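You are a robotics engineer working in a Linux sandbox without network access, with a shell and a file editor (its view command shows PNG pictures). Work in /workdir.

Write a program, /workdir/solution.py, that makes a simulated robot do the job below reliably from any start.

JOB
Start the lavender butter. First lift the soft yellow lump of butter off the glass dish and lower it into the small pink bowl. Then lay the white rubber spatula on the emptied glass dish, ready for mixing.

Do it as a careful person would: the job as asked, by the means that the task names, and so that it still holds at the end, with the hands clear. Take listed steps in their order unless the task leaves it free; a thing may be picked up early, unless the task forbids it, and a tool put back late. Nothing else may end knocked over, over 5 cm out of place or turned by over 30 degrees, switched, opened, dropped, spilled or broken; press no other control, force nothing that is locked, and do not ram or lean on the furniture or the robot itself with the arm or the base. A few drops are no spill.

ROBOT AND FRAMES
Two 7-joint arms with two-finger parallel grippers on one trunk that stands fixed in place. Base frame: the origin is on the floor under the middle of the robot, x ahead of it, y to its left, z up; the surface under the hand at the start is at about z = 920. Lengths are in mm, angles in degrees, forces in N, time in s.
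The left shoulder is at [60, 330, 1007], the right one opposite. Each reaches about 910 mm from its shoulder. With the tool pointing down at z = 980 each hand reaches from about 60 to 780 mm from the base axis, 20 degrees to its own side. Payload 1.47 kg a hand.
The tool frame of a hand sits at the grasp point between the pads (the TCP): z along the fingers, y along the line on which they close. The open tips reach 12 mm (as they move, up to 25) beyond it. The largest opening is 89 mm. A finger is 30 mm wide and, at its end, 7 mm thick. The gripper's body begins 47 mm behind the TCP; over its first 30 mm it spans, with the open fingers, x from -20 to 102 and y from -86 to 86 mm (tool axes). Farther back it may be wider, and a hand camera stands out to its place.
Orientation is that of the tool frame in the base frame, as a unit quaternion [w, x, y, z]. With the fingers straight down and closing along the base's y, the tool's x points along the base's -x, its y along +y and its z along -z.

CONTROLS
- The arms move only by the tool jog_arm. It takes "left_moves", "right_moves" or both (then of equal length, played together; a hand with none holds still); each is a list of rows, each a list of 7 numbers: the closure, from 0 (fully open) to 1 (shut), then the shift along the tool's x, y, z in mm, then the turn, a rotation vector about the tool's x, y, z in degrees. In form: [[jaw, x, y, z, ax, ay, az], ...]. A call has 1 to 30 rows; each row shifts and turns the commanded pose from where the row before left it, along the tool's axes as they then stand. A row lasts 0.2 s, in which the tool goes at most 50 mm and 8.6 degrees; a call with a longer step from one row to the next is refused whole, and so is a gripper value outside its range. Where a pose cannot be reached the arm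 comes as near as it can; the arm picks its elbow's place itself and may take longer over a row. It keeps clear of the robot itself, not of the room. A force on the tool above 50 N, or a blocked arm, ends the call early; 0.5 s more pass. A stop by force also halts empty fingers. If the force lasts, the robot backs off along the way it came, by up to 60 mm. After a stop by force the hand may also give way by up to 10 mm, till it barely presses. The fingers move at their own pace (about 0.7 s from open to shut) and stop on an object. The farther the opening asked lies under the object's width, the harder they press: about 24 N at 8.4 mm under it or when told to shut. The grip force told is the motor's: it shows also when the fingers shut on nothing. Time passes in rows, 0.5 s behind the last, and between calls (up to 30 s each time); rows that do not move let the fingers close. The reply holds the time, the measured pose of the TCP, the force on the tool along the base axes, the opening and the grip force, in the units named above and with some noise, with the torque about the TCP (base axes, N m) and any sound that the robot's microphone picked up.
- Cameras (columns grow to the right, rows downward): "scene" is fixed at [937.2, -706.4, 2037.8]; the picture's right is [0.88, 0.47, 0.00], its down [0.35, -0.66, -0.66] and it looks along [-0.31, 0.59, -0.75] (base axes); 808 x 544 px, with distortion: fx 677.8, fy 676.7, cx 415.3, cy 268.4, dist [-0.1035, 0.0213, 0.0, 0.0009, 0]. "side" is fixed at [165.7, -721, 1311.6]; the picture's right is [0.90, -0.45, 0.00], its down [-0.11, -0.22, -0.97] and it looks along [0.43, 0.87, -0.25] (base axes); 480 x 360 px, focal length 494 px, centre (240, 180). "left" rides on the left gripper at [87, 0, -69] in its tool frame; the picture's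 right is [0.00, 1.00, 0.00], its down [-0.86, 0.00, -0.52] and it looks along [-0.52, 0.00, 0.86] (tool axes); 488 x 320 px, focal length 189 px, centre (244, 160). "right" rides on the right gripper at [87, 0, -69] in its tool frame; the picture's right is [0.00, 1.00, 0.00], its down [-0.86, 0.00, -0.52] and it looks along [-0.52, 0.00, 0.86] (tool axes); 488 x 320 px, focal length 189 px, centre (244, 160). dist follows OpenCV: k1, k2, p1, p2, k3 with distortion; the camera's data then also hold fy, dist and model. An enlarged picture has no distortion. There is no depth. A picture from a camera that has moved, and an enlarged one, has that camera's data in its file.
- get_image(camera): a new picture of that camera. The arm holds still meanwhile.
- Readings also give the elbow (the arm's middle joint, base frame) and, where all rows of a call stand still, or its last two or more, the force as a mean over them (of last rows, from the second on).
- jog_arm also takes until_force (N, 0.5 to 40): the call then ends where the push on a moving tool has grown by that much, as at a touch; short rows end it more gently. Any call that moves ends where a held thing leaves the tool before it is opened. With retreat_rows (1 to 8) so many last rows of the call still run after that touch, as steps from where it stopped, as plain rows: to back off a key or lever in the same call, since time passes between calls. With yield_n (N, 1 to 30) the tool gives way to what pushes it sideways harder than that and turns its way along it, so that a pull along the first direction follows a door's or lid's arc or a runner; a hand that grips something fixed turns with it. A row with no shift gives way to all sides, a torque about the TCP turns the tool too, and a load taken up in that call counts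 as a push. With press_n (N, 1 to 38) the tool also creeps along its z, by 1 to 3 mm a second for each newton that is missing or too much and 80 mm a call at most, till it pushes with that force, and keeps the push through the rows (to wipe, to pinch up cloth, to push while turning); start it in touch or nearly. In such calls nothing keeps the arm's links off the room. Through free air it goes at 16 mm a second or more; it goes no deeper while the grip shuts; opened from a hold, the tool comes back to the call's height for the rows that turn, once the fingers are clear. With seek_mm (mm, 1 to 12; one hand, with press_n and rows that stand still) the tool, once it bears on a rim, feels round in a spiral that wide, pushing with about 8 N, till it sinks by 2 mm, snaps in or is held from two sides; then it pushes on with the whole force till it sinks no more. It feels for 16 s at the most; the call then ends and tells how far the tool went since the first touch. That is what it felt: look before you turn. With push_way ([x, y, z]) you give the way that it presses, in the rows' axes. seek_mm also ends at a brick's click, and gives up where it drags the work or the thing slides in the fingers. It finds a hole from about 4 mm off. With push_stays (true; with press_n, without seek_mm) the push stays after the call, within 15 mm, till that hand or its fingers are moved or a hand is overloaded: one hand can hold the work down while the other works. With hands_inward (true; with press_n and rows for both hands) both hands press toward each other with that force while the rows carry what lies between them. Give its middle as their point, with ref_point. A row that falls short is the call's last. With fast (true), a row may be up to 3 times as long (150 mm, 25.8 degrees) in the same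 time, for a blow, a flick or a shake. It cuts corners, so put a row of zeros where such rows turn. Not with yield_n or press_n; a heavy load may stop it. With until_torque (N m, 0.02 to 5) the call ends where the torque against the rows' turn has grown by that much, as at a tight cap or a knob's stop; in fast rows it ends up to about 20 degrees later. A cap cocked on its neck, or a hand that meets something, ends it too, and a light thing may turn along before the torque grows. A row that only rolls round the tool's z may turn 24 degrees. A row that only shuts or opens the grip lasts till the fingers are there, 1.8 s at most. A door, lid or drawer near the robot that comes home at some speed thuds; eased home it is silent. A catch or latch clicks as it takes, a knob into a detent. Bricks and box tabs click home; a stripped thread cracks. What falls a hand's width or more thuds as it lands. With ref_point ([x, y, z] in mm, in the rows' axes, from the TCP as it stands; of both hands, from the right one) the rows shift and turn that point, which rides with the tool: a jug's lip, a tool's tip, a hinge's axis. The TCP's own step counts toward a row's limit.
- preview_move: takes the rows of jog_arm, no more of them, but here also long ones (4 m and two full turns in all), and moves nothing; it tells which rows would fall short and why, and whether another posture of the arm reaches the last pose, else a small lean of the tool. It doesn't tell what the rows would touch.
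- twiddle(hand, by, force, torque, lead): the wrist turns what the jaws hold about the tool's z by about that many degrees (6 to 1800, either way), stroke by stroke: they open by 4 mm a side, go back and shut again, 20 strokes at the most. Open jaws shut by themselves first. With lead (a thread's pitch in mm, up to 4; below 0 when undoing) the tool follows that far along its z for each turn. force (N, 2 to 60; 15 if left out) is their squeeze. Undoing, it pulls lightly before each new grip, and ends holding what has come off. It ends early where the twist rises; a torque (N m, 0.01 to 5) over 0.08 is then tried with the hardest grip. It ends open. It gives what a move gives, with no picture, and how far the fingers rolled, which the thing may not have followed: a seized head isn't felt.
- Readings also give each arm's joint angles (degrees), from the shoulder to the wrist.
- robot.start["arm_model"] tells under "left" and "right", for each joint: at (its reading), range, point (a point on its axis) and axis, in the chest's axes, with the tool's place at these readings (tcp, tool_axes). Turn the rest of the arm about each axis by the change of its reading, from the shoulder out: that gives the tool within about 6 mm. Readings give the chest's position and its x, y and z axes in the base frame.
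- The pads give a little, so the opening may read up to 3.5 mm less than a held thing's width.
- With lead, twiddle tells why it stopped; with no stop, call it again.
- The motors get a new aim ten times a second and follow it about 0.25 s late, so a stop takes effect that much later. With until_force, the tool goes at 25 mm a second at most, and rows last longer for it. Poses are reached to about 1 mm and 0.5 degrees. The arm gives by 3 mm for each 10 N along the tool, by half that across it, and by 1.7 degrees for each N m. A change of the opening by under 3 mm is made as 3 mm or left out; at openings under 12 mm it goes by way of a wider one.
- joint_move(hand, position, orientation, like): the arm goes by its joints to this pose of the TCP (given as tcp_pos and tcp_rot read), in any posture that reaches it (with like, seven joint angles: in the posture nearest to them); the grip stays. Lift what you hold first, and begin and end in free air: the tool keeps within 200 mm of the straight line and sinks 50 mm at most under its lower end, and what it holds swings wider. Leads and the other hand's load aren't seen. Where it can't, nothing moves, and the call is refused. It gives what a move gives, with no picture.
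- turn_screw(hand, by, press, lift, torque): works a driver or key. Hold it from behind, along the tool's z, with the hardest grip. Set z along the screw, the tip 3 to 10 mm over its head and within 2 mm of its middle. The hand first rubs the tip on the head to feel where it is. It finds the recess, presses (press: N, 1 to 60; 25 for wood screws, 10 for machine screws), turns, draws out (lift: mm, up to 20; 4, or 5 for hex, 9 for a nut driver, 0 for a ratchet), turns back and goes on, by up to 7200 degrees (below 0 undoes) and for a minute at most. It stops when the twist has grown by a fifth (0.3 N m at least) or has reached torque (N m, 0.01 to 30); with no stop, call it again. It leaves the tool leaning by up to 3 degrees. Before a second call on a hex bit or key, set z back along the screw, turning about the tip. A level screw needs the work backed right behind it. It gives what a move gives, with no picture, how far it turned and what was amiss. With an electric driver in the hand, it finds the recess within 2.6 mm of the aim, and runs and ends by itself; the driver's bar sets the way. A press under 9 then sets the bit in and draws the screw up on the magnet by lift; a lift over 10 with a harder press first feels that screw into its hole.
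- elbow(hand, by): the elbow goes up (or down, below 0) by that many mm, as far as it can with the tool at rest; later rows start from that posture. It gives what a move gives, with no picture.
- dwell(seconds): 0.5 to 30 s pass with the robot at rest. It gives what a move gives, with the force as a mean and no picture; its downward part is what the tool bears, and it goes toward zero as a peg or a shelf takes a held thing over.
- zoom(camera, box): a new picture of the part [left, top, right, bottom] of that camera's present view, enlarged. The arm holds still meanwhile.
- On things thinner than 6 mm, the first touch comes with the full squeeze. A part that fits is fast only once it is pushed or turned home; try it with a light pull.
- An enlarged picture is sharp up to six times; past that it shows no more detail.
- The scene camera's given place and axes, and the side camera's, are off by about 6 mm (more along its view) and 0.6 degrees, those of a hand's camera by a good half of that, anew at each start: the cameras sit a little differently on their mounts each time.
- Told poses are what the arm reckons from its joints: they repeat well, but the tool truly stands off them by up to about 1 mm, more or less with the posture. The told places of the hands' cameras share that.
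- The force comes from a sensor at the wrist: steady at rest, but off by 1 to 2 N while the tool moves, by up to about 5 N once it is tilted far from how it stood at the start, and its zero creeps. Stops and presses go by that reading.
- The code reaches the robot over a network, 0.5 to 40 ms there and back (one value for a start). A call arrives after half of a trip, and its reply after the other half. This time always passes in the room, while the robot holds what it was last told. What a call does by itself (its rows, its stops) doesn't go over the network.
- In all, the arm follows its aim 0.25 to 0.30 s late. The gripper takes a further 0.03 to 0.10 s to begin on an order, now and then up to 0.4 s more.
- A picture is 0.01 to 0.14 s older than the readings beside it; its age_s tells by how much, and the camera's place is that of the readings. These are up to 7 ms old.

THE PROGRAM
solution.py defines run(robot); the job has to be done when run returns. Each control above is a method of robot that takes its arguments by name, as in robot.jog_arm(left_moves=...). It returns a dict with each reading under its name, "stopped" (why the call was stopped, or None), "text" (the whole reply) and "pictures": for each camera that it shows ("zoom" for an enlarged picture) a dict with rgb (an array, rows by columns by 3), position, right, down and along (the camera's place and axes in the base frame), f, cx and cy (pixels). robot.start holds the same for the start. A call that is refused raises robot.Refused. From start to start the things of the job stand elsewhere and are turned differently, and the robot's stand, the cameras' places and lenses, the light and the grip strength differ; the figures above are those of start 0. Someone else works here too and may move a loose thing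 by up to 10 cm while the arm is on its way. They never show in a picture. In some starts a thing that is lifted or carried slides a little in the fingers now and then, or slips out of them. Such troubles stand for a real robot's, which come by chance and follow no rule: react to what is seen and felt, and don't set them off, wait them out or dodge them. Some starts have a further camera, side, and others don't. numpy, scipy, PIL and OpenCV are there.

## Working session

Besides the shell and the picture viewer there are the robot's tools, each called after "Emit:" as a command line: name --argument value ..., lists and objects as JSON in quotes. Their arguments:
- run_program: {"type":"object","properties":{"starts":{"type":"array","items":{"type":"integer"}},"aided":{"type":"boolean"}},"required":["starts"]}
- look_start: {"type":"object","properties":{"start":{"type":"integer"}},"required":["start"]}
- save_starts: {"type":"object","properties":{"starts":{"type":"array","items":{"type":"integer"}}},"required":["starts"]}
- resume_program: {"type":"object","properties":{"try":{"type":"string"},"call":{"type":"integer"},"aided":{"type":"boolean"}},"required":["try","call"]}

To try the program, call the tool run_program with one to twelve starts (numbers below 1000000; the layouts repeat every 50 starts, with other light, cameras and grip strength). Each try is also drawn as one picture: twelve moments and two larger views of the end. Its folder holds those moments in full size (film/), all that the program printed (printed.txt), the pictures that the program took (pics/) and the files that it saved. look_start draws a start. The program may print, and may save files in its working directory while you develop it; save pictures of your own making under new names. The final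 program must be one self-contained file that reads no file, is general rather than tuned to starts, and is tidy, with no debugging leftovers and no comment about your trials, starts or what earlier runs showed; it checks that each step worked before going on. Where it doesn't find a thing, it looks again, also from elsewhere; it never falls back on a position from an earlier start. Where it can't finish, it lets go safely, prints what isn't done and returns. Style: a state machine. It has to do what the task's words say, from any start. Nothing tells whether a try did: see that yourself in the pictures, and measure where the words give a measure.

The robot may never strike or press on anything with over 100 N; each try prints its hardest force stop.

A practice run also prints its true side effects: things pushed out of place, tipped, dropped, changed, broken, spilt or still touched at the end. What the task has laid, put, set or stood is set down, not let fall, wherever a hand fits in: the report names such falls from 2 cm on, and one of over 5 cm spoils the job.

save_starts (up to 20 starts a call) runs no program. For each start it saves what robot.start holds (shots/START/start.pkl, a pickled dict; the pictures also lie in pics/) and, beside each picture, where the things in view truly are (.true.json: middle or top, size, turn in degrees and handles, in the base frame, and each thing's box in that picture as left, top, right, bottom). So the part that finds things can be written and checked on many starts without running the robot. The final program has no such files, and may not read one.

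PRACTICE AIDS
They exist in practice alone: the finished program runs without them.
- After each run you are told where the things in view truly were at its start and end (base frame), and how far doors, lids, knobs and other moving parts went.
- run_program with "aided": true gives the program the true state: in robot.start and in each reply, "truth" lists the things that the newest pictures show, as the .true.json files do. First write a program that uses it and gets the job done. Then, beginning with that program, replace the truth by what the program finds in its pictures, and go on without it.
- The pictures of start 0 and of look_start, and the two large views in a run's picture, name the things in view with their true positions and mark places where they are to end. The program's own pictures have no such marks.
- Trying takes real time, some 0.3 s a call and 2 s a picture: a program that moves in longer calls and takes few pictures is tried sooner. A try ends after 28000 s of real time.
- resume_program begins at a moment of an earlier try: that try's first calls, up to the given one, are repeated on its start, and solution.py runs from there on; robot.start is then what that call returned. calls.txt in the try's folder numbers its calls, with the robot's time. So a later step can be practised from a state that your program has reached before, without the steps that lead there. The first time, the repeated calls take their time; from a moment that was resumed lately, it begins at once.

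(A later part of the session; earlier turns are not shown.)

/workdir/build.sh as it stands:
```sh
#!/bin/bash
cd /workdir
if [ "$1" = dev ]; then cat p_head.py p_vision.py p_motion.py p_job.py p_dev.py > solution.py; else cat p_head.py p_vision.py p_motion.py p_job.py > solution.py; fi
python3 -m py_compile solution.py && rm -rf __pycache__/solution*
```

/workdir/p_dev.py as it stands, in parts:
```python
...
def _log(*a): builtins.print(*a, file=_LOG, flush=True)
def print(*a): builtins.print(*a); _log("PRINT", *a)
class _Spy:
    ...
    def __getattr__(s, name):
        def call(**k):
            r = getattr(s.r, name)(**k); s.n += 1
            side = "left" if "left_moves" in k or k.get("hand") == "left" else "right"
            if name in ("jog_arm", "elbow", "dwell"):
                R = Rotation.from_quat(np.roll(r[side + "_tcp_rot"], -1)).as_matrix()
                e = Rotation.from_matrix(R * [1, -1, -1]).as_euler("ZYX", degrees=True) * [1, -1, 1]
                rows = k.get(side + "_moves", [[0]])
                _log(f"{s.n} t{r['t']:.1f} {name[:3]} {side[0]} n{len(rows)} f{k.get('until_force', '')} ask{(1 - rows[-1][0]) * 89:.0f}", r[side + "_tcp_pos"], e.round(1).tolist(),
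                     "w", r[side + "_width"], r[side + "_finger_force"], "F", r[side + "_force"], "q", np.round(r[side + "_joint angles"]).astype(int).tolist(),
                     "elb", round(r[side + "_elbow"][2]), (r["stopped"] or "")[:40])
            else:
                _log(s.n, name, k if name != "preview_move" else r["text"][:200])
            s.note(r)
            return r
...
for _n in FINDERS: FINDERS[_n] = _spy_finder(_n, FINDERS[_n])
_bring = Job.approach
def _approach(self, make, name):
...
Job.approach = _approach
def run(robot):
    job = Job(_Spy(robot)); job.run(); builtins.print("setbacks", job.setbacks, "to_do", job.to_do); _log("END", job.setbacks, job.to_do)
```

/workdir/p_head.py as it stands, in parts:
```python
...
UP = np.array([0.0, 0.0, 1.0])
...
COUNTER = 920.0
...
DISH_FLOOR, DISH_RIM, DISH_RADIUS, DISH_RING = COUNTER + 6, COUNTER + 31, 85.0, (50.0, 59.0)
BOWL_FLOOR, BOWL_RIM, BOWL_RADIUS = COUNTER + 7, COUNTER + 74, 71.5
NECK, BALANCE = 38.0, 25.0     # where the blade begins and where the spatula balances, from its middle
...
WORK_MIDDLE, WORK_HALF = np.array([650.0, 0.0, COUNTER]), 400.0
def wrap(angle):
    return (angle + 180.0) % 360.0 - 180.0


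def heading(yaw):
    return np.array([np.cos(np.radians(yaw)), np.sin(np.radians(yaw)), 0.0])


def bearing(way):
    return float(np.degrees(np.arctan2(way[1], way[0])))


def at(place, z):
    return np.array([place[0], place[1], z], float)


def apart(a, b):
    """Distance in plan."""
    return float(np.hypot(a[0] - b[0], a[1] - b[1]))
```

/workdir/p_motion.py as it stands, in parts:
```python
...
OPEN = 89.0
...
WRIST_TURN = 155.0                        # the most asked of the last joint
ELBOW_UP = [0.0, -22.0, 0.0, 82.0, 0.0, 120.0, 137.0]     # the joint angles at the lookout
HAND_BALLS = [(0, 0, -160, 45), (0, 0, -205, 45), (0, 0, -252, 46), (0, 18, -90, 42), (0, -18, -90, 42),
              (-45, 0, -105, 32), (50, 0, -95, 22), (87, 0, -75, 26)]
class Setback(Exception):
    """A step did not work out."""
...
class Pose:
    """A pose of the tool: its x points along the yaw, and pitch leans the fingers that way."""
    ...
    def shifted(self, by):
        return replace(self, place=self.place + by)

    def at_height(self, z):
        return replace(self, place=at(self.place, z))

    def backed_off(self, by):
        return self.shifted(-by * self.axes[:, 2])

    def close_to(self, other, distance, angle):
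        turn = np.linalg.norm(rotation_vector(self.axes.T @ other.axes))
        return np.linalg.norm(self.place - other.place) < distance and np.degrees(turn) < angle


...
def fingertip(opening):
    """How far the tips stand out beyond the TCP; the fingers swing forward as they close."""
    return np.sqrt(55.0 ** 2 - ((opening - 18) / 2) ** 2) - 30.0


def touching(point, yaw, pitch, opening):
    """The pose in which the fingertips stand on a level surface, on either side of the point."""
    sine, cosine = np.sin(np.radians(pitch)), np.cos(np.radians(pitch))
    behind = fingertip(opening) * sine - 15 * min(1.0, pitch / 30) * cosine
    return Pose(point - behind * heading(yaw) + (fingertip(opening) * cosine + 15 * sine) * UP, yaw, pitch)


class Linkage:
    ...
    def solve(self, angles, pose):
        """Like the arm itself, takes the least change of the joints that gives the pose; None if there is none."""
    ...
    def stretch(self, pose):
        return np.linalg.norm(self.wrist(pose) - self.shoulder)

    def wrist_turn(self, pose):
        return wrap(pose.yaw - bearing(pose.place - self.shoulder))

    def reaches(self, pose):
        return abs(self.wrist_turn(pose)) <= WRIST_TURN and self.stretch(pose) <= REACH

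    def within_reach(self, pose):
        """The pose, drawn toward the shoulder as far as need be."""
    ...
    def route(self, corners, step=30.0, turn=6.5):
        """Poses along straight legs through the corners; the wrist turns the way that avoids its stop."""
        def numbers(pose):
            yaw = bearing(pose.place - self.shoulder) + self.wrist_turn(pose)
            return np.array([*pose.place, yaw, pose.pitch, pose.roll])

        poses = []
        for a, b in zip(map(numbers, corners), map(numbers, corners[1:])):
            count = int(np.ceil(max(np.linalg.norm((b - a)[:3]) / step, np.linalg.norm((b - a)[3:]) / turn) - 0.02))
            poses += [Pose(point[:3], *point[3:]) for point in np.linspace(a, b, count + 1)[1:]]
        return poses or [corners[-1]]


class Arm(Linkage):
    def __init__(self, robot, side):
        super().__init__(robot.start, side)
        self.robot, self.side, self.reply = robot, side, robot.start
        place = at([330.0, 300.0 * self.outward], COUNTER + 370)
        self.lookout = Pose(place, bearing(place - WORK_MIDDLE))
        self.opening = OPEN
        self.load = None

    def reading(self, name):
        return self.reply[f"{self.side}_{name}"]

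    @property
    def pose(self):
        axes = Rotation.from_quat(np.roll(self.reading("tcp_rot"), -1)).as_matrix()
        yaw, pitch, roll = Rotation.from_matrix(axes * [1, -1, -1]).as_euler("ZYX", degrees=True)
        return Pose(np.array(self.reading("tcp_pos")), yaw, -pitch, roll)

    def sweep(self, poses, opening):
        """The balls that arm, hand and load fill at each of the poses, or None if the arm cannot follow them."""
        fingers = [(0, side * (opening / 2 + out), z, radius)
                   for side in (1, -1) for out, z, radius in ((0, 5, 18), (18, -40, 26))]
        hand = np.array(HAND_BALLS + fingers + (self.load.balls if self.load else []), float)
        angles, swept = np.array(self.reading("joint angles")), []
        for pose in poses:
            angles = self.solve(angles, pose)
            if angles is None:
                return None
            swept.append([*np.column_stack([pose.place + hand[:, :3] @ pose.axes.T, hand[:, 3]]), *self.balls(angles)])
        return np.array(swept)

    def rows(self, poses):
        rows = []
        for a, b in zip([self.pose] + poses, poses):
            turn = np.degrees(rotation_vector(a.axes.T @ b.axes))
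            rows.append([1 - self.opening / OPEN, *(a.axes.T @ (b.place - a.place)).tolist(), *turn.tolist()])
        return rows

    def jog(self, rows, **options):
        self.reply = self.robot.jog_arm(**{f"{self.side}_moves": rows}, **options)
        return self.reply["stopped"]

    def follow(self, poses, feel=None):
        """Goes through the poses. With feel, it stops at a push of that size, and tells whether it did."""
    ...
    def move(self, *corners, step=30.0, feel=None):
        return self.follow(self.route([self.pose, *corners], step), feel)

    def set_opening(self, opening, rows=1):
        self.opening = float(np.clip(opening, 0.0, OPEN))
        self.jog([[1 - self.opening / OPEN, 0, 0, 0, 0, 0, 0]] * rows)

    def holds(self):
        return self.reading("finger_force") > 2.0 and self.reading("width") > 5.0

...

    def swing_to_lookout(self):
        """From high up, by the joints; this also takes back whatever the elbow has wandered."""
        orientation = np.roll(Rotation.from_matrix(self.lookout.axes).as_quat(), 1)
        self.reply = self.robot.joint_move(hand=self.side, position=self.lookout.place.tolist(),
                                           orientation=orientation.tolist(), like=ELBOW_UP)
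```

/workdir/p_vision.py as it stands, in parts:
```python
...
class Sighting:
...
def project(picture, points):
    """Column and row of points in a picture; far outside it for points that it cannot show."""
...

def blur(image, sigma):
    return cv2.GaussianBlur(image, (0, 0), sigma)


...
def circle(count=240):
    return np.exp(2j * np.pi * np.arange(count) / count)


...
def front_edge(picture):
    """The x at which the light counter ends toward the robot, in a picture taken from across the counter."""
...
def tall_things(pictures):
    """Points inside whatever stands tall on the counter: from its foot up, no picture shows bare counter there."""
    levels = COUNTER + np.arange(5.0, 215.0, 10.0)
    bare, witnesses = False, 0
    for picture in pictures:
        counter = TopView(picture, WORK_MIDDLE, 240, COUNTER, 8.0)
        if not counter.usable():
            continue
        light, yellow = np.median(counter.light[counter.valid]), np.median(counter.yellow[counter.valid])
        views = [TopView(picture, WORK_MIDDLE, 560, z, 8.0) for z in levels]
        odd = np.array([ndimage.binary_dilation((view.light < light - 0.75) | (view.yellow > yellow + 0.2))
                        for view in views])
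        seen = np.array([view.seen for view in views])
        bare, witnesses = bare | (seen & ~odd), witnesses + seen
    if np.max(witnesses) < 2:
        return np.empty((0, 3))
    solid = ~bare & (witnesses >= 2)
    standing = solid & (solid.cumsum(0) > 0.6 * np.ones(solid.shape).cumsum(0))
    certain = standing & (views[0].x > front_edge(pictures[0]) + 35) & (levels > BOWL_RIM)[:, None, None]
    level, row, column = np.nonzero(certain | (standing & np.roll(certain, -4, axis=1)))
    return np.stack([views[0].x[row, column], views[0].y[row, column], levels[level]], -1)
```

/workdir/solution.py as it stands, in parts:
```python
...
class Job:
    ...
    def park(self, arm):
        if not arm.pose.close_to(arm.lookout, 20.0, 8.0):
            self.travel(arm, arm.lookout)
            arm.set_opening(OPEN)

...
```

View /workdir/v/a.png

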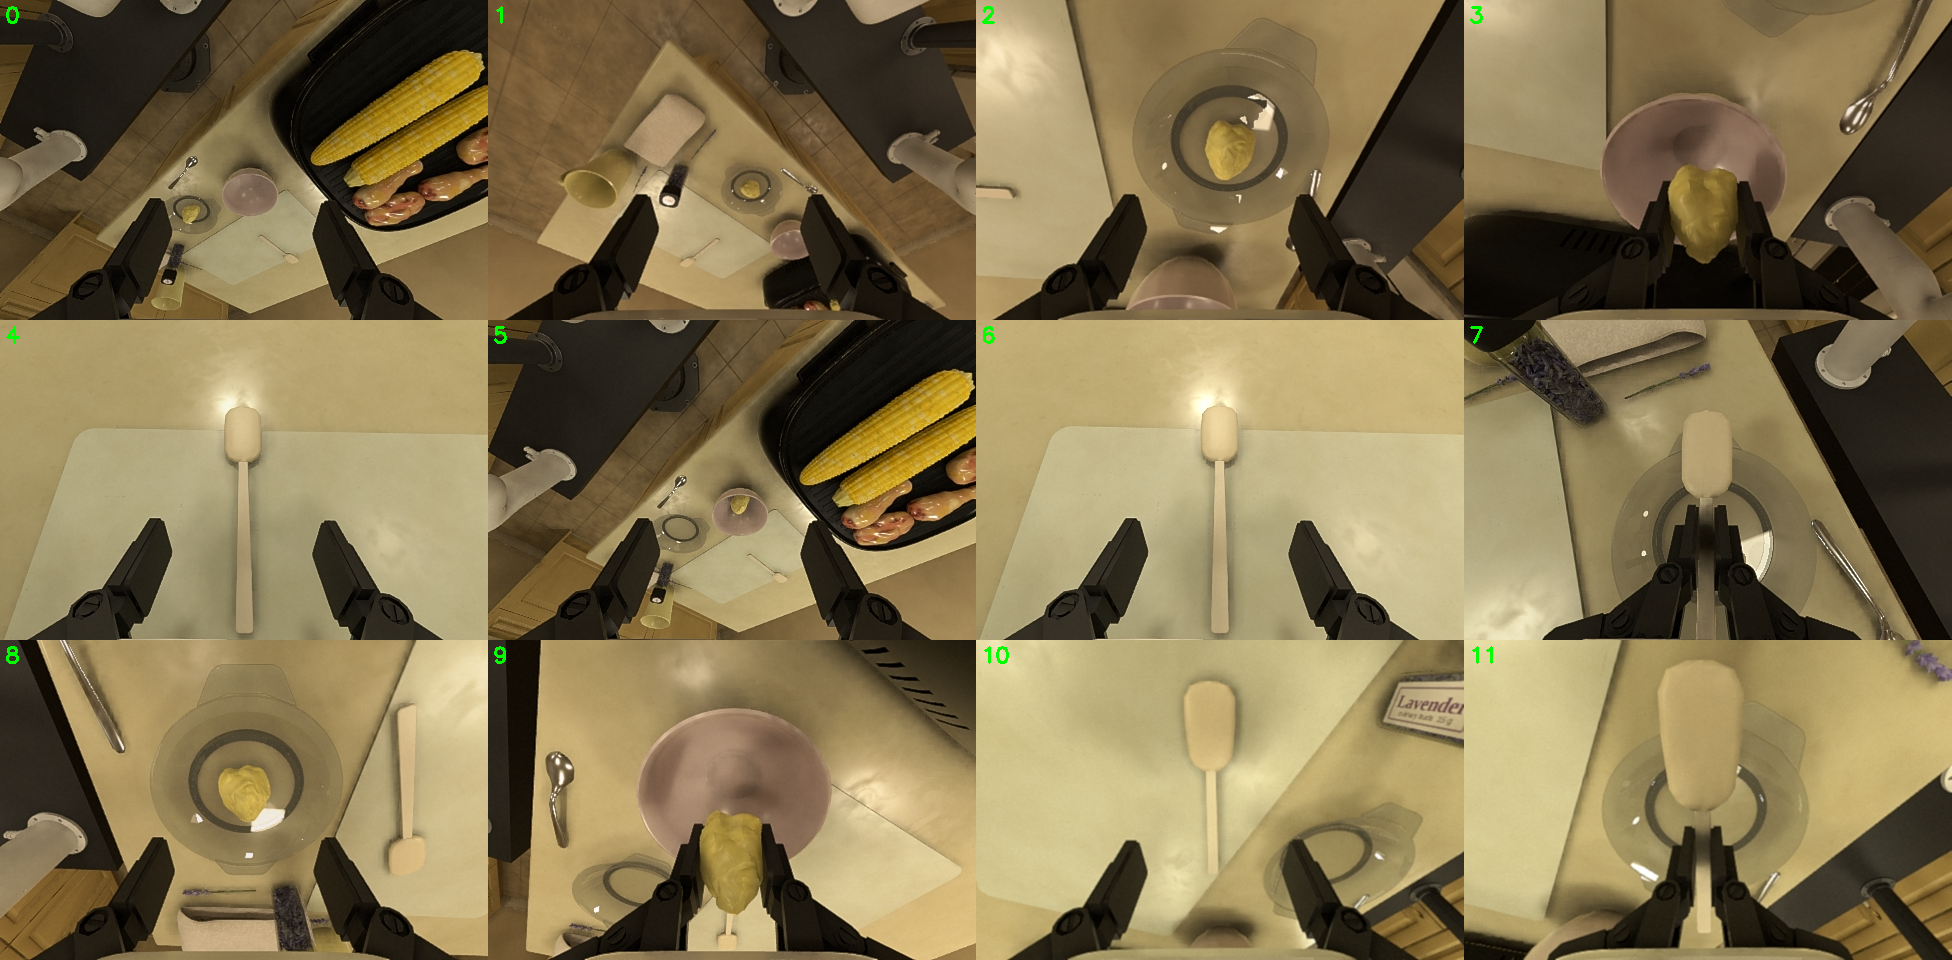

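View /workdir/v/h.png

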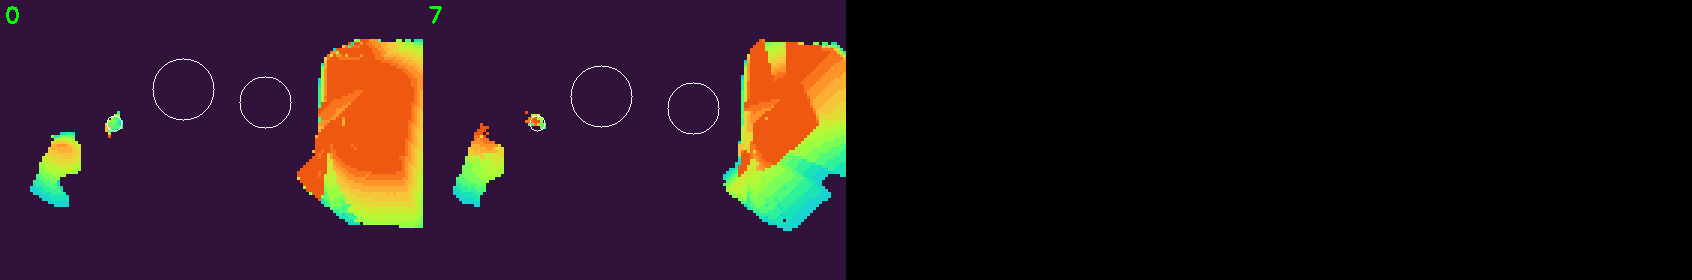

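```bash
cd /workdir && export OMP_NUM_THREADS=1 OPENBLAS_NUM_THREADS=1
python3 - <<'E'
s=open('p_vision.py').read()
s=s.replace('''        odd = np.array([ndimage.binary_dilation((view.light < light - 0.75) | (view.yellow > yellow + 0.2))
                        for view in views])
''','''        slack = 1 + int(np.linalg.norm(picture["position"] - WORK_MIDDLE) > 900)
        odd = np.array([ndimage.binary_dilation((view.light < light - 0.75) | (view.yellow > yellow + 0.2),
                                                iterations=slack) for view in views])
''')
s=s.replace('''    standing = solid & (solid.cumsum(0) > 0.6 * np.ones(solid.shape).cumsum(0))
    certain = standing & (views[0].x > front_edge(pictures[0]) + 35) & (levels > BOWL_RIM)[:, None, None]
    level, row, column = np.nonzero(certain | (standing & np.roll(certain, -4, axis=1)))
    return np.stack([views[0].x[row, column], views[0].y[row, column], levels[level]], -1)
''','''    tall = levels > BOWL_RIM
    standing = (solid[~tall].mean(0) > 0.4) & ndimage.maximum_filter1d(solid[tall], 3, axis=0).cumprod(0).astype(bool)
    standing &= solid[tall]
    certain = standing & (views[0].x > front_edge(pictures[0]) + 35)
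    level, row, column = np.nonzero(certain | (standing & np.roll(certain, -4, axis=1)))
    return np.stack([views[0].x[row, column], views[0].y[row, column], levels[tall][level]], -1)
''')
s=s.replace('''def blur(image, sigma):''','''def painted_out(picture, balls):
    """The picture with black over the balls, so that what they hide counts as unseen."""
    rgb = picture["rgb"].copy()
    for *centre, radius in balls:
        column, row = project(picture, np.array(centre))
        size = (radius + 10) * picture["f"] / max((centre - picture["position"]) @ picture["along"], 100.0)
        cv2.circle(rgb, (int(column), int(row)), int(size), (0, 0, 0), cv2.FILLED)
    return {**picture, "rgb": rgb}


def blur(image, sigma):''')
open('p_vision.py','w').write(s)
s=open('p_motion.py').read()
s=s.replace('''        place = at([330.0, 300.0 * self.outward], COUNTER + 370)
        self.lookout = Pose(place, bearing(place - WORK_MIDDLE))
''','''        place = at([370.0, 470.0 * self.outward], COUNTER + 360)
        self.lookout = Pose(place, bearing(place - WORK_MIDDLE + (60, 0, 0)), -20.0)
''')
s=s.replace('''            poses += [Pose(point[:3], *point[3:]) for point in np.linspace(a, b, count + 1)[1:]]
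        return poses or [corners[-1]]''','''            poses += [Pose(point[:3], *point[3:]) for point in np.linspace(a, b, count + 1)[1:]]
        return [self.within_reach(pose) for pose in poses or corners[-1:]]''')
s=s.replace('"""Poses along straight legs through the corners; the wrist turns the way that avoids its stop."""','"""Poses along straight legs through the corners, as far as they are in reach; the wrist avoids its stop."""')
s=s.replace('[0.0, -22.0, 0.0, 82.0, 0.0, 120.0, 137.0]','[-25.0, -20.0, 0.0, 80.0, 0.0, 115.0, 90.0]')
open('p_motion.py','w').write(s)
E
cat > p_job.py <<'E'


# ---------------------------------------------------------------------------------------------- the job

FINDERS = {"dish": find_dish, "bowl": find_bowl, "butter": find_butter, "spatula": find_spatula}
MARGIN = 20.0             # the room wanted round the arm
LEAST_ROOM = -15.0        # things are mapped about this much larger than they are
BUTTER_OPENING = 64.0
SPATULA_OPENING = 50.0
DRAWING_OPENING = 70.0
DRAWING_STROKE = 110.0
MOST_SETBACKS = 8


class State(Enum):
    SURVEY = auto()
    TAKE_BUTTER = auto()
    LOWER_BUTTER = auto()
    TAKE_SPATULA = auto()
    LAY_SPATULA = auto()
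    RECOVER = auto()
    END = auto()


@dataclass
class Plan:
    arm: Arm
    pose: Pose                  # where the work is done
    hover: Pose                 # where the hand looks before it goes there
    opening: float
    cost: float
    along: float = 0.0          # where the spatula is taken, from its middle
    stroke: np.ndarray = None   # set if the spatula is only to be drawn nearer

    def corners(self):
        return [self.pose] if self.stroke is None else [self.pose, self.pose.shifted(self.stroke)]


@dataclass
class Load:
    name: str
    origin: Pose                # where it was taken
    middle: np.ndarray          # in the tool's axes
    balls: list


class Job:
    def __init__(self, robot):
        self.robot = robot
        self.arms = [Arm(robot, "left"), Arm(robot, "right")]
        self.arm = self.arms[0]
        self.seen = {}
        self.obstacles = cKDTree(np.empty((0, 3)))
        self.to_do = ["butter", "spatula"]
        self.setbacks = 0

    def run(self):
        steps = {State.SURVEY: self.survey, State.TAKE_BUTTER: self.take_butter,
                 State.LOWER_BUTTER: self.lower_butter, State.TAKE_SPATULA: self.take_spatula,
                 State.LAY_SPATULA: self.lay_spatula, State.RECOVER: self.recover}
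        state = State.SURVEY
        while state is not State.END:
            try:
                state = steps[state]()
            except (Setback, self.robot.Refused) as trouble:
                print(f"{state.name}: {trouble}")
                self.setbacks += 1
                state = State.RECOVER if self.setbacks <= MOST_SETBACKS + 2 else State.END
        if "butter" in self.to_do:
            print("Not done: the butter is not in the bowl.")
        if "spatula" in self.to_do:
            print("Not done: the spatula is not on the dish.")

    # States.

    def survey(self):
        """With both hands out of the way, finds everything and decides what is left to do."""
        for arm in self.arms:
            arm.park()
        pictures = [self.picture(camera) for camera in ("scene", "left", "right")]
        self.obstacles = cKDTree(tall_things(pictures))
        for name in FINDERS:
            self.search(name, pictures)
        self.to_do = [name for name, done in (("butter", self.butter_in_bowl()), ("spatula", self.spatula_on_dish()))
                      if not done]
        if not self.to_do:
            return State.END
        return State.TAKE_BUTTER if "butter" in self.to_do else State.TAKE_SPATULA

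    def take_butter(self):
        plan = self.approach(self.butter_grips, "butter")
        arm = plan.arm
        floor = self.touch_down(plan)
        arm.move(floor.shifted((fingertip(30.0) - fingertip(plan.opening) + 1.0) * UP))
        for opening in np.arange(44.0, 15.0, -4.0):
            arm.set_opening(opening, rows=4)
            if arm.reading("finger_force") > 6.0:
                break
        if not arm.holds():
            raise Setback("the fingers closed on no butter")
        arm.load = Load("butter", arm.pose, np.zeros(3), [(0, 0, -5, 30)])
        arm.move(arm.pose.at_height(BOWL_RIM + 48), step=15.0)
        return State.LOWER_BUTTER

    def lower_butter(self):
        plan = self.approach(lambda: self.bowl_places(self.arm), "bowl")
        self.set_down(plan.pose, spread=17.0)
        self.arm.move(plan.hover, step=15.0)
        self.seen["butter"] = Sighting(self.seen["bowl"].place)
        return State.SURVEY

    def take_spatula(self):
        plan = self.approach(self.spatula_grips, "spatula")
        arm, spatula = plan.arm, self.seen["spatula"]
        floor = self.touch_down(plan)
        if plan.stroke is not None:
            arm.move(floor.shifted(2.5 * UP))
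            arm.move(floor.shifted(2.5 * UP + plan.stroke), step=10.0)
            arm.move(arm.pose.shifted(-0.05 * plan.stroke + 40 * UP))
            spatula.place = spatula.place + 0.65 * plan.stroke
            return State.TAKE_SPATULA
        arm.move(floor.shifted(((fingertip(10.0) - fingertip(plan.opening)) * -floor.axes[2, 2] + 1.0) * UP))
        arm.set_opening(0.0)
        if not arm.holds():
            raise Setback("the fingers closed on no spatula")
        pose = arm.pose
        way = heading(pose.yaw) * np.sign(np.cos(np.radians(pose.yaw - spatula.yaw)))
        middle = (-touching(np.zeros(3), pose.yaw, pose.pitch, 10.0).place - plan.along * way) @ pose.axes
        balls = [(*(middle + far * way @ pose.axes), 20) for far in np.linspace(-95, 95, 7)]
        arm.load = Load("spatula", pose, middle, balls)
        arm.move(pose.shifted(12 * UP), pose.shifted(48 * UP), step=12.0)
        return State.LAY_SPATULA

    def lay_spatula(self):
        plan = self.approach(lambda: self.dish_places(self.arm), "dish")
        self.set_down(plan.pose, spread=22.0)
        self.arm.move(self.arm.pose.shifted(40 * UP), step=12.0)
        self.seen["spatula"] = Sighting(at(self.seen["dish"].place, DISH_RIM + 5))
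        return State.SURVEY

    def recover(self):
        """Puts back what is still held and lifts the hand clear."""
        arm = self.arm
        if arm.load and arm.holds():
            self.seen[arm.load.name].place = at(arm.load.origin.place, COUNTER)
            self.travel(arm, arm.load.origin.shifted(50 * UP))
            self.set_down(arm.load.origin, spread=20.0)
        elif arm.load:
            self.seen[arm.load.name].place = at(arm.pose.place, COUNTER)
            arm.load = None
        arm.set_opening(max(arm.opening, arm.reading("width") + 15))
        arm.park()
        return State.SURVEY if self.setbacks <= MOST_SETBACKS else State.END

    # Looking.

    def picture(self, camera):
        picture = self.robot.get_image(camera=camera)["pictures"][camera]
        if camera != "scene":
            return picture
        return painted_out(picture, np.vstack([arm.body(arm.angles, arm.pose, arm.opening) for arm in self.arms]))

    def enlarged(self, camera, picture, place):
        """A sharper picture of the surroundings of a place, or None if the camera does not see it."""
        column, row = project(picture, place)
        height, width = picture["rgb"].shape[:2]
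        if not (0 < column < width and 0 < row < height):
            return None
        half = 260 * picture["f"] / np.linalg.norm(place - picture["position"])
        box = np.clip([column - half, row - half, column + half, row + half], 0, [width, height] * 2)
        return self.robot.zoom(camera=camera, box=[int(edge) for edge in box])["pictures"]["zoom"]

    def notice(self, name, picture, near, within):
        sighting = picture and FINDERS[name](picture, near, within)
        if sighting:
            self.seen[name] = sighting
        return bool(sighting)

    def search(self, name, pictures):
        """Tries the pictures at hand, then takes new ones from above, further and further from the last place."""
        last = self.seen.get(name) or (self.seen["dish"] if name == "butter" else None)
        near = last.place if last else WORK_MIDDLE
        for within in (140.0, WORK_HALF) if last else (WORK_HALF,):
            if any(self.notice(name, picture, near, within) for picture in pictures):
                return
        spots = [WORK_MIDDLE + (x, y, 0) for x in (-150, 150) for y in (-170, 170)]
        for spot in [near] + sorted(spots, key=lambda spot: apart(spot, near)):
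            arm = min(self.arms, key=lambda arm: apart(arm.shoulder, spot))
            self.travel(arm, touching(at(spot, COUNTER), bearing(spot - arm.shoulder), 30.0, OPEN).backed_off(260))
            if self.notice(name, self.picture(arm.side), spot, 250.0):
                return
        raise Setback(f"the {name} is not to be seen")

    def look_again(self, name):
        """From the working hand if it can, else from the other cameras."""
        near = self.seen[name].place
        if self.notice(name, self.picture(self.arm.side), near, 140.0):
            return
        others = [arm.side for arm in self.arms if arm is not self.arm] + ["scene"]
        for camera in others:
            if self.notice(name, self.enlarged(camera, self.picture(camera), near), near, 140.0):
                return
        raise Setback(f"the {name} is no longer where it was")

    def butter_in_bowl(self):
        return apart(self.seen["butter"].place, self.seen["bowl"].place) < 0.75 * BOWL_RADIUS

    def spatula_on_dish(self):
        spatula = self.seen["spatula"]
        return apart(spatula.place + BALANCE / 2 * heading(spatula.yaw), self.seen["dish"].place) < 45

    # Planning.

    def bowl_places(self, arm):
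        for yaw, pitch in itertools.product([arm.pose.yaw, *range(0, 360, 15)], (0.0, 10.0, 20.0)):
            pose = touching(at(self.seen["bowl"].place, BOWL_FLOOR + 4), yaw, pitch, 30.0)
            yield Plan(arm, pose, pose.at_height(BOWL_RIM + 48), 55.0, pitch / 3)

    def butter_grips(self):
        butter = self.seen["butter"]
        for arm in self.arms:
            onward = min((plan.cost + (not arm.reaches(plan.hover)) for plan in self.bowl_places(arm)
                          if arm.reaches(plan.pose.shifted(12 * UP))), default=None)
            if onward is None:
                continue
            for flip, skew, pitch in itertools.product((0, 180), range(-45, 46, 15), (0.0, 10.0, 20.0, 30.0)):
                pose = touching(at(butter.place, DISH_FLOOR), butter.yaw + flip + skew, pitch, BUTTER_OPENING)
                yield Plan(arm, pose, pose.shifted(80 * UP), BUTTER_OPENING, onward + pitch / 6 + abs(skew) / 10)

    def spatula_grips(self):
        """Grips near the balance point, leaning as little as the reach allows, and strokes that draw it nearer."""
        spatula = self.seen["spatula"]
        place, way = spatula.place - 5 * UP, heading(spatula.yaw)
        for arm, flip, skew, pitch in itertools.product(self.arms, (0, 180), (0, -12, 12, -24, 24), range(0, 56, 5)):
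            cost = pitch / 20 + abs(skew) / 12
            for along in (12.0, -15.0, -50.0):
                opening = SPATULA_OPENING + abs(skew) / 2
                pose = touching(place + along * way, spatula.yaw + flip + skew, pitch, opening)
                yield Plan(arm, pose, pose.backed_off(75), opening, cost + (12 - along) / 12, along=along)
            yaw = spatula.yaw + 90 + flip + skew
            if np.cos(np.radians(yaw - bearing(place - arm.shoulder))) > 0.7:
                pose = touching(place + BALANCE * way + 42 * heading(yaw), yaw, pitch, DRAWING_OPENING)
                yield Plan(arm, pose, pose.backed_off(75), DRAWING_OPENING, cost + 3,
                           stroke=-DRAWING_STROKE * heading(yaw))

    def dish_places(self, arm):
        """Across the rim, level as it was taken, with the middle over the dish's middle."""
        load = arm.load
        for yaw in [arm.pose.yaw, *range(0, 360, 10)]:
            axes = Pose(load.origin.place, yaw, load.origin.pitch).axes
            pose = Pose(at(self.seen["dish"].place, DISH_RIM) - axes @ load.middle, yaw, load.origin.pitch)
            sideways = abs(np.sin(np.radians(arm.wrist_turn(pose))))
            yield Plan(arm, pose, pose.shifted(25 * UP), 35.0, sideways * pose.pitch / 20)

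    def room_along(self, arm, poses, opening):
        """The least gap between the arm and the things round it at each pose, or None if it cannot follow them."""
        balls = arm.sweep(poses, opening)
        if balls is None:
            return None
        gaps = self.obstacles.query(balls[..., :3], distance_upper_bound=80)[0]
        if "bowl" in self.seen and not (arm.load and arm.load.name == "butter"):
            beside = np.linalg.norm(balls[..., :2] - self.seen["bowl"].place[:2], axis=-1) - BOWL_RADIUS
            gaps = np.minimum(gaps, np.hypot(np.maximum(beside, 0), np.maximum(balls[..., 2] - BOWL_RIM, 0)))
        return np.minimum((gaps - balls[..., 3]).min(1), MARGIN)

    def best_route(self, arm, goal, onward=(), opening=OPEN):
        """The route to the goal on a low level with room enough, and the cost of it and of going onward."""
        start, best = arm.pose, (np.inf, None)
        rest = arm.route([goal, *onward])
        for rise in range(0, 200, 20):
            level = max(start.place[2], goal.place[2]) + rise
            route = arm.route([start, start.at_height(level), goal.at_height(level), goal], 20.0 if arm.load else 30.0)
            room = self.room_along(arm, route + rest, opening)
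            if room is None:
                break
            on_the_way, at_work = room[:len(route)].min(), room[len(route):].min()
            if on_the_way > min(room[0] - 3, LEAST_ROOM) and at_work > LEAST_ROOM:
                cost = (2 * MARGIN - on_the_way - at_work) / 8 + rise / 60
                best = min(best, (cost, route), key=lambda option: option[0])
            if at_work <= LEAST_ROOM or on_the_way > min(room[0], at_work) - 3:
                break
        return best

    def choose(self, plans):
        """The best plan in reach, counting the way there and how tight the quarters are."""
        plans = [plan for plan in plans if plan.arm.reaches(plan.pose.shifted(12 * UP))]
        for plan in plans:
            arm, now = plan.arm, plan.arm.pose
            plan.hover = arm.within_reach(plan.hover)
            plan.cost += apart(now.place, plan.pose.place) / 400 + abs(arm.wrist_turn(plan.pose) - arm.wrist_turn(now)) / 150
        best, least = None, np.inf
        for plan in sorted(plans, key=lambda plan: plan.cost):
            if plan.cost >= least:
                break
            cost = plan.cost + self.best_route(plan.arm, plan.hover, plan.corners(), plan.opening)[0]
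            if cost < least:
                best, least = plan, cost
        return best

    # Moving.

    def travel(self, arm, goal):
        for other in self.arms:
            if other is not arm:
                other.park()
        self.arm, goal = arm, arm.within_reach(goal)
        route = self.best_route(arm, goal, opening=arm.reading("width"))[1]
        if route is None:
            raise Setback(f"the {arm.side} arm has no clear way")
        arm.follow(route)
        if not arm.pose.close_to(goal, 15.0, 6.0):
            raise Setback(f"the {arm.side} arm fell short")

    def approach(self, make_plans, name):
        """Hovers over a thing and looks, until the plan made from the newest look needs no more than a nudge."""
        for looks in range(6):
            plan = self.choose(make_plans())
            if plan is None:
                raise Setback(f"there is no safe way to the {name}")
            if looks and plan.arm is self.arm and plan.arm.pose.close_to(plan.hover, 30.0, 20.0):
                return plan
            if not plan.arm.load:
                plan.arm.opening = OPEN
            self.travel(plan.arm, plan.hover)
            self.look_again(name)
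        raise Setback(f"the {name} does not stay in one place")

    def feel_down(self, arm, pose, push):
        """Sinks onto what lies under the pose; a touch that comes early is tried once more."""
        arm.move(pose.shifted(12 * UP), step=5.0, feel=push + 3)
        for _ in range(2):
            touched = arm.move(arm.pose.at_height(pose.place[2] - 36), step=3.0, feel=push)
            if arm.pose.place[2] < pose.place[2] + 4:
                break
        if not touched:
            raise Setback("there is nothing under the hand")
        return arm.pose

    def touch_down(self, plan):
        plan.arm.opening = plan.opening
        plan.arm.move(plan.hover)
        return self.feel_down(plan.arm, plan.pose, 3.0)

    def set_down(self, pose, spread):
        arm = self.arm
        arm.move(pose.at_height(arm.pose.place[2]), step=15.0)
        self.feel_down(arm, pose, 2.0)
        arm.load = None
        arm.set_opening(arm.reading("width") + spread, rows=2)


def run(robot):
    Job(robot).run()
E
python3 - <<'E'
s=open('/workdir/p_motion.py').read()
a=s.index('    def sweep(');b=s.index('    def rows(')
s=s[:a]+'''    @property
    def angles(self):
        return np.array(self.reading("joint angles"))

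    def body(self, angles, pose, opening):
        """Arm, hand and load as rows of centre and radius."""
        fingers = [(0, side * (opening / 2 + out), z, radius)
                   for side in (1, -1) for out, z, radius in ((0, 5, 18), (18, -40, 26))]
        hand = np.array(HAND_BALLS + fingers + (self.load.balls if self.load else []), float)
        hand[:, :3] = pose.place + hand[:, :3] @ pose.axes.T
        return np.vstack([hand, self.balls(angles)])

    def sweep(self, poses, opening):
        """The body at each of the poses, or None if the arm cannot follow them."""
        angles, bodies = self.angles, []
        for pose in poses:
            angles = self.solve(angles, pose)
            if angles is None:
                return None
            bodies.append(self.body(angles, pose, opening))
        return np.array(bodies)

'''+s[b:]
a=s.index('    def swing_to_lookout')
s=s[:a]+'''    def park(self):
        """Rises, then swings to the lookout by the joints, which also takes back whatever the elbow has wandered."""
        if self.pose.close_to(self.lookout, 20.0, 8.0):
            return
        if self.pose.place[2] < SWING_LEVEL - 10:
            self.move(self.pose.at_height(SWING_LEVEL))
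        orientation = np.roll(Rotation.from_matrix(self.lookout.axes).as_quat(), 1)
        self.reply = self.robot.joint_move(hand=self.side, position=self.lookout.place.tolist(),
                                           orientation=orientation.tolist(), like=ELBOW_UP)
        if self.opening < OPEN:
            self.set_opening(OPEN)
'''
s=s.replace("ELBOW_UP =","SWING_LEVEL = COUNTER + 320              # above everything on the counter\nELBOW_UP =")
open('/workdir/p_motion.py','w').write(s)
s=open('/workdir/p_dev.py').read()
s=s.replace('("jog_arm", "elbow", "dwell")','("jog_arm", "elbow", "dwell", "joint_move")')
a=s.index('_bring = '); b=s.index('def run(robot)')
s=s[:a]+'''_choose = Job.choose
def _spy_choose(self, plans):
    t0 = time.time(); p = _choose(self, plans)
    if p:
        c, route = self.best_route(p.arm, p.hover, p.corners(), p.opening)
        room = self.room_along(p.arm, route + p.arm.route([p.hover, *p.corners()]), p.opening)
        _log("   plan", p.arm.side, p.pose.place.round().tolist(), round(wrap(p.pose.yaw)), round(p.pose.pitch), "open", p.opening, "along", p.along, "DRAW" if p.stroke is not None else "", "cost", round(p.cost, 1), round(c, 1),
             "room", round(room[:len(route)].min()), round(room[len(route):].min()), "top", round(max(q.place[2] for q in route)), "stretch", round(p.arm.stretch(p.pose)), "cpu", round(time.time() - t0, 1))
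    return p
Job.choose = _spy_choose
'''+s[b:]
open('/workdir/p_dev.py','w').write(s)
E
./build.sh dev
cat > lg.sh <<'E'
#!/bin/bash
# compact view of logs
for r in "$@"; do echo "== $r"; grep -E "plan|PRINT|END|None$" $r/log.txt | grep -v TRUE | cut -c1-170; done
E
chmod +x lg.sh
```

```text
(no output)
```

Emit:
run_program --starts '[12,26,1,22]' --aided true

```text
start 12: the program ran to its end; ended at 112 s after 61 calls; force stops 0; side effects: none; picture: runs/009_start12/film.png
truly, at the start (base frame, mm): butter lump middle [486.0, -76.0, 938.0]; pink bowl top [411.0, 197.0, 927.0], turned 177.0 degrees; rubber spatula middle [867.0, -120.0, 928.0], turned -84.0 degrees; glass dish middle [485.0, -74.0, 935.0], turned 76.0 degrees; small bowl middle [411.0, 197.0, 957.0], turned 177.0 degrees; jar cap middle [575.0, -259.0, 1032.0], turned 117.0 degrees; teaspoon middle [375.0, 17.0, 928.0], turned -83.0 degrees; lavender sprig middle [473.0, -262.0, 924.0], turned -176.0 degrees; lavender jar middle [575.0, -259.0, 976.0], turned 117.0 degrees; corn cob middle [478.0, 448.0, 1077.0], turned -90.0 degrees; dish towel middle [499.0, -354.0, 938.0], its own corners [[574.0, -317.0, 934.0], [573.0, -388.0, 927.0], [592.0, -387.0, 939.0], [604.0, -340.0, 926.0]], 20% lying open; chicken drumstick middle [629.0, 396.0, 1066.0]; corn cob middle [554.0, 476.0, 1076.0], turned 90.0 degrees
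truly, at the end (base frame, mm): butter lump middle [423.0, 212.0, 949.0]; pink bowl top [412.0, 197.0, 927.0], turned 177.0 degrees; rubber spatula middle [484.0, -73.0, 953.0], turned -149.0 degrees; glass dish middle [485.0, -74.0, 935.0], turned 76.0 degrees; corn cob middle [478.0, 448.0, 1077.0], turned -90.0 degrees; corn cob middle [554.0, 476.0, 1076.0], turned 90.0 degrees; grill plate middle [592.0, 478.0, 1048.0], turned 90.0 degrees; chicken drumstick middle [629.0, 396.0, 1066.0]; chicken thigh middle [653.0, 568.0, 1066.0]; jar cap middle [575.0, -259.0, 1032.0], turned 117.0 degrees; dish towel middle [499.0, -354.0, 938.0], its own corners [[574.0, -317.0, 934.0], [573.0, -388.0, 927.0], [592.0, -387.0, 939.0], [604.0, -340.0, 926.0]], 20% lying open; electric grill middle [592.0, 478.0, 980.0], turned 90.0 degrees; chicken drumstick middle [709.0, 502.0, 1066.0]; chicken thigh middle [702.0, 391.0, 1065.0]; lavender sprig middle [473.0, -262.0, 924.0], turned -176.0 degrees; small bowl middle [412.0, 197.0, 957.0], turned 177.0 degrees
setbacks 0 to_do []

start 26: the program ran to its end; ended at 94 s after 53 calls; force stops 0; side effects: none; picture: runs/009_start26/film.png
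truly, at the start (base frame, mm): butter lump middle [586.0, -76.0, 938.0]; pink bowl top [536.0, 190.0, 927.0], turned -100.0 degrees; rubber spatula middle [880.0, 142.0, 928.0], turned 21.0 degrees; glass dish middle [585.0, -74.0, 935.0], turned 76.0 degrees; teaspoon middle [475.0, 17.0, 928.0], turned -83.0 degrees; lavender sprig middle [573.0, -262.0, 924.0], turned -176.0 degrees; jar cap middle [675.0, -259.0, 1032.0], turned 117.0 degrees; small bowl middle [536.0, 190.0, 957.0], turned -100.0 degrees; lavender jar middle [675.0, -259.0, 976.0], turned 117.0 degrees; corn cob middle [578.0, 448.0, 1077.0], turned -90.0 degrees; dish towel middle [599.0, -354.0, 938.0], its own corners [[674.0, -317.0, 934.0], [673.0, -388.0, 927.0], [692.0, -387.0, 939.0], [704.0, -339.0, 926.0]], 20% lying open
truly, at the end (base frame, mm): butter lump middle [532.0, 198.0, 946.0]; pink bowl top [535.0, 190.0, 927.0], turned -100.0 degrees; rubber spatula middle [570.0, -67.0, 953.0], turned -39.0 degrees; glass dish middle [585.0, -74.0, 935.0], turned 76.0 degrees; corn cob middle [578.0, 448.0, 1077.0], turned -90.0 degrees; corn cob middle [654.0, 476.0, 1076.0], turned 90.0 degrees; grill plate middle [692.0, 478.0, 1048.0], turned 90.0 degrees; chicken drumstick middle [729.0, 397.0, 1066.0]; dish towel middle [599.0, -354.0, 938.0], its own corners [[674.0, -317.0, 934.0], [673.0, -388.0, 927.0], [692.0, -387.0, 939.0], [704.0, -339.0, 926.0]], 20% lying open; jar cap middle [675.0, -259.0, 1032.0], turned 117.0 degrees; chicken thigh middle [752.0, 568.0, 1066.0]
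setbacks 0 to_do []

start 1: the program ran to its end; ended at 112 s after 61 calls; force stops 0; side effects: none; picture: runs/009_start1/film.png
truly, at the start (base frame, mm): butter lump middle [436.0, -26.0, 938.0]; pink bowl top [452.0, 223.0, 927.0], turned -99.0 degrees; rubber spatula middle [824.0, 145.0, 928.0], turned -90.0 degrees; glass dish middle [435.0, -24.0, 935.0], turned 76.0 degrees; jar cap middle [525.0, -209.0, 1032.0], turned 117.0 degrees; lavender sprig middle [423.0, -212.0, 924.0], turned -176.0 degrees; teaspoon middle [325.0, 67.0, 928.0], turned -83.0 degrees; lavender jar middle [525.0, -209.0, 976.0], turned 117.0 degrees; small bowl middle [452.0, 223.0, 957.0], turned -99.0 degrees; dish towel middle [449.0, -304.0, 938.0], its own corners [[524.0, -267.0, 934.0], [523.0, -338.0, 927.0], [542.0, -337.0, 939.0], [554.0, -289.0, 926.0]], 20% lying open; corn cob middle [428.0, 498.0, 1077.0], turned -90.0 degrees
truly, at the end (base frame, mm): butter lump middle [451.0, 221.0, 943.0]; pink bowl top [452.0, 224.0, 927.0], turned -98.0 degrees; rubber spatula middle [436.0, -24.0, 953.0], turned 140.0 degrees; glass dish middle [435.0, -24.0, 935.0], turned 76.0 degrees; corn cob middle [428.0, 498.0, 1077.0], turned -90.0 degrees; corn cob middle [504.0, 526.0, 1076.0], turned 90.0 degrees; grill plate middle [542.0, 528.0, 1048.0], turned 90.0 degrees; chicken drumstick middle [579.0, 447.0, 1066.0]; chicken thigh middle [602.0, 618.0, 1066.0]; chicken thigh middle [652.0, 441.0, 1065.0]; electric grill middle [542.0, 528.0, 980.0], turned 90.0 degrees; chicken drumstick middle [659.0, 552.0, 1066.0]; dish towel middle [449.0, -304.0, 938.0], its own corners [[524.0, -267.0, 934.0], [523.0, -338.0, 927.0], [542.0,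 -337.0, 939.0], [554.0, -289.0, 926.0]], 20% lying open; jar cap middle [525.0, -209.0, 1032.0], turned 117.0 degrees; large mug middle [626.0, -360.0, 982.0], turned -54.0 degrees; small bowl middle [452.0, 224.0, 957.0], turned -98.0 degrees
setbacks 0 to_do []

start 22: the program ran to its end; ended at 123 s after 69 calls; force stops 0; side effects: none; picture: runs/009_start22/film.png
truly, at the start (base frame, mm): butter lump middle [486.0, -26.0, 938.0]; pink bowl top [516.0, 220.0, 927.0], turned 90.0 degrees; rubber spatula middle [857.0, 164.0, 928.0], turned -53.0 degrees; glass dish middle [485.0, -24.0, 935.0], turned 76.0 degrees; teaspoon middle [375.0, 67.0, 928.0], turned -83.0 degrees; jar cap middle [575.0, -209.0, 1032.0], turned 117.0 degrees; lavender sprig middle [473.0, -212.0, 924.0], turned -176.0 degrees; corn cob middle [478.0, 498.0, 1077.0], turned -90.0 degrees; small bowl middle [516.0, 220.0, 957.0], turned 90.0 degrees; lavender jar middle [575.0, -209.0, 976.0], turned 117.0 degrees; dish towel middle [499.0, -304.0, 938.0], its own corners [[574.0, -267.0, 934.0], [573.0, -338.0, 927.0], [592.0, -337.0, 939.0], [604.0, -289.0, 926.0]], 20% lying open; corn cob middle [554.0, 526.0, 1076.0], turned 90.0 degrees; chicken drumstick middle [629.0, 447.0, 1066.0]
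truly, at the end (base frame, mm): butter lump middle [525.0, 227.0, 946.0]; pink bowl top [519.0, 218.0, 927.0], turned 92.0 degrees; rubber spatula middle [483.0, -24.0, 953.0], turned -40.0 degrees; glass dish middle [485.0, -24.0, 935.0], turned 76.0 degrees; corn cob middle [478.0, 498.0, 1077.0], turned -90.0 degrees; corn cob middle [554.0, 526.0, 1076.0], turned 90.0 degrees; grill plate middle [592.0, 528.0, 1048.0], turned 90.0 degrees; chicken drumstick middle [629.0, 447.0, 1066.0]; chicken thigh middle [652.0, 618.0, 1066.0]; electric grill middle [592.0, 528.0, 980.0], turned 90.0 degrees; chicken thigh middle [702.0, 441.0, 1065.0]; dish towel middle [499.0, -304.0, 938.0], its own corners [[574.0, -267.0, 934.0], [573.0, -338.0, 927.0], [592.0, -337.0, 939.0], [604.0, -289.0, 926.0]], 20% lying open; chicken drumstick middle [709.0, 552.0, 1066.0]; jar cap middle [575.0, -209.0, 1032.0], turned 117.0 degrees; small bowl middle [519.0, 218.0, 957.0], turned 92.0 degrees; large mug middle [676.0, -360.0, 982.0], turned -54.0 degrees
truly, parts that move: grill dial turns from 0 (shut) to 230 (open) degrees: 0 at the start, 0 to 0 on the way, 0 at the end
TAKE_SPATULA: the fingers closed on no spatula
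setbacks 1 to_do []
```

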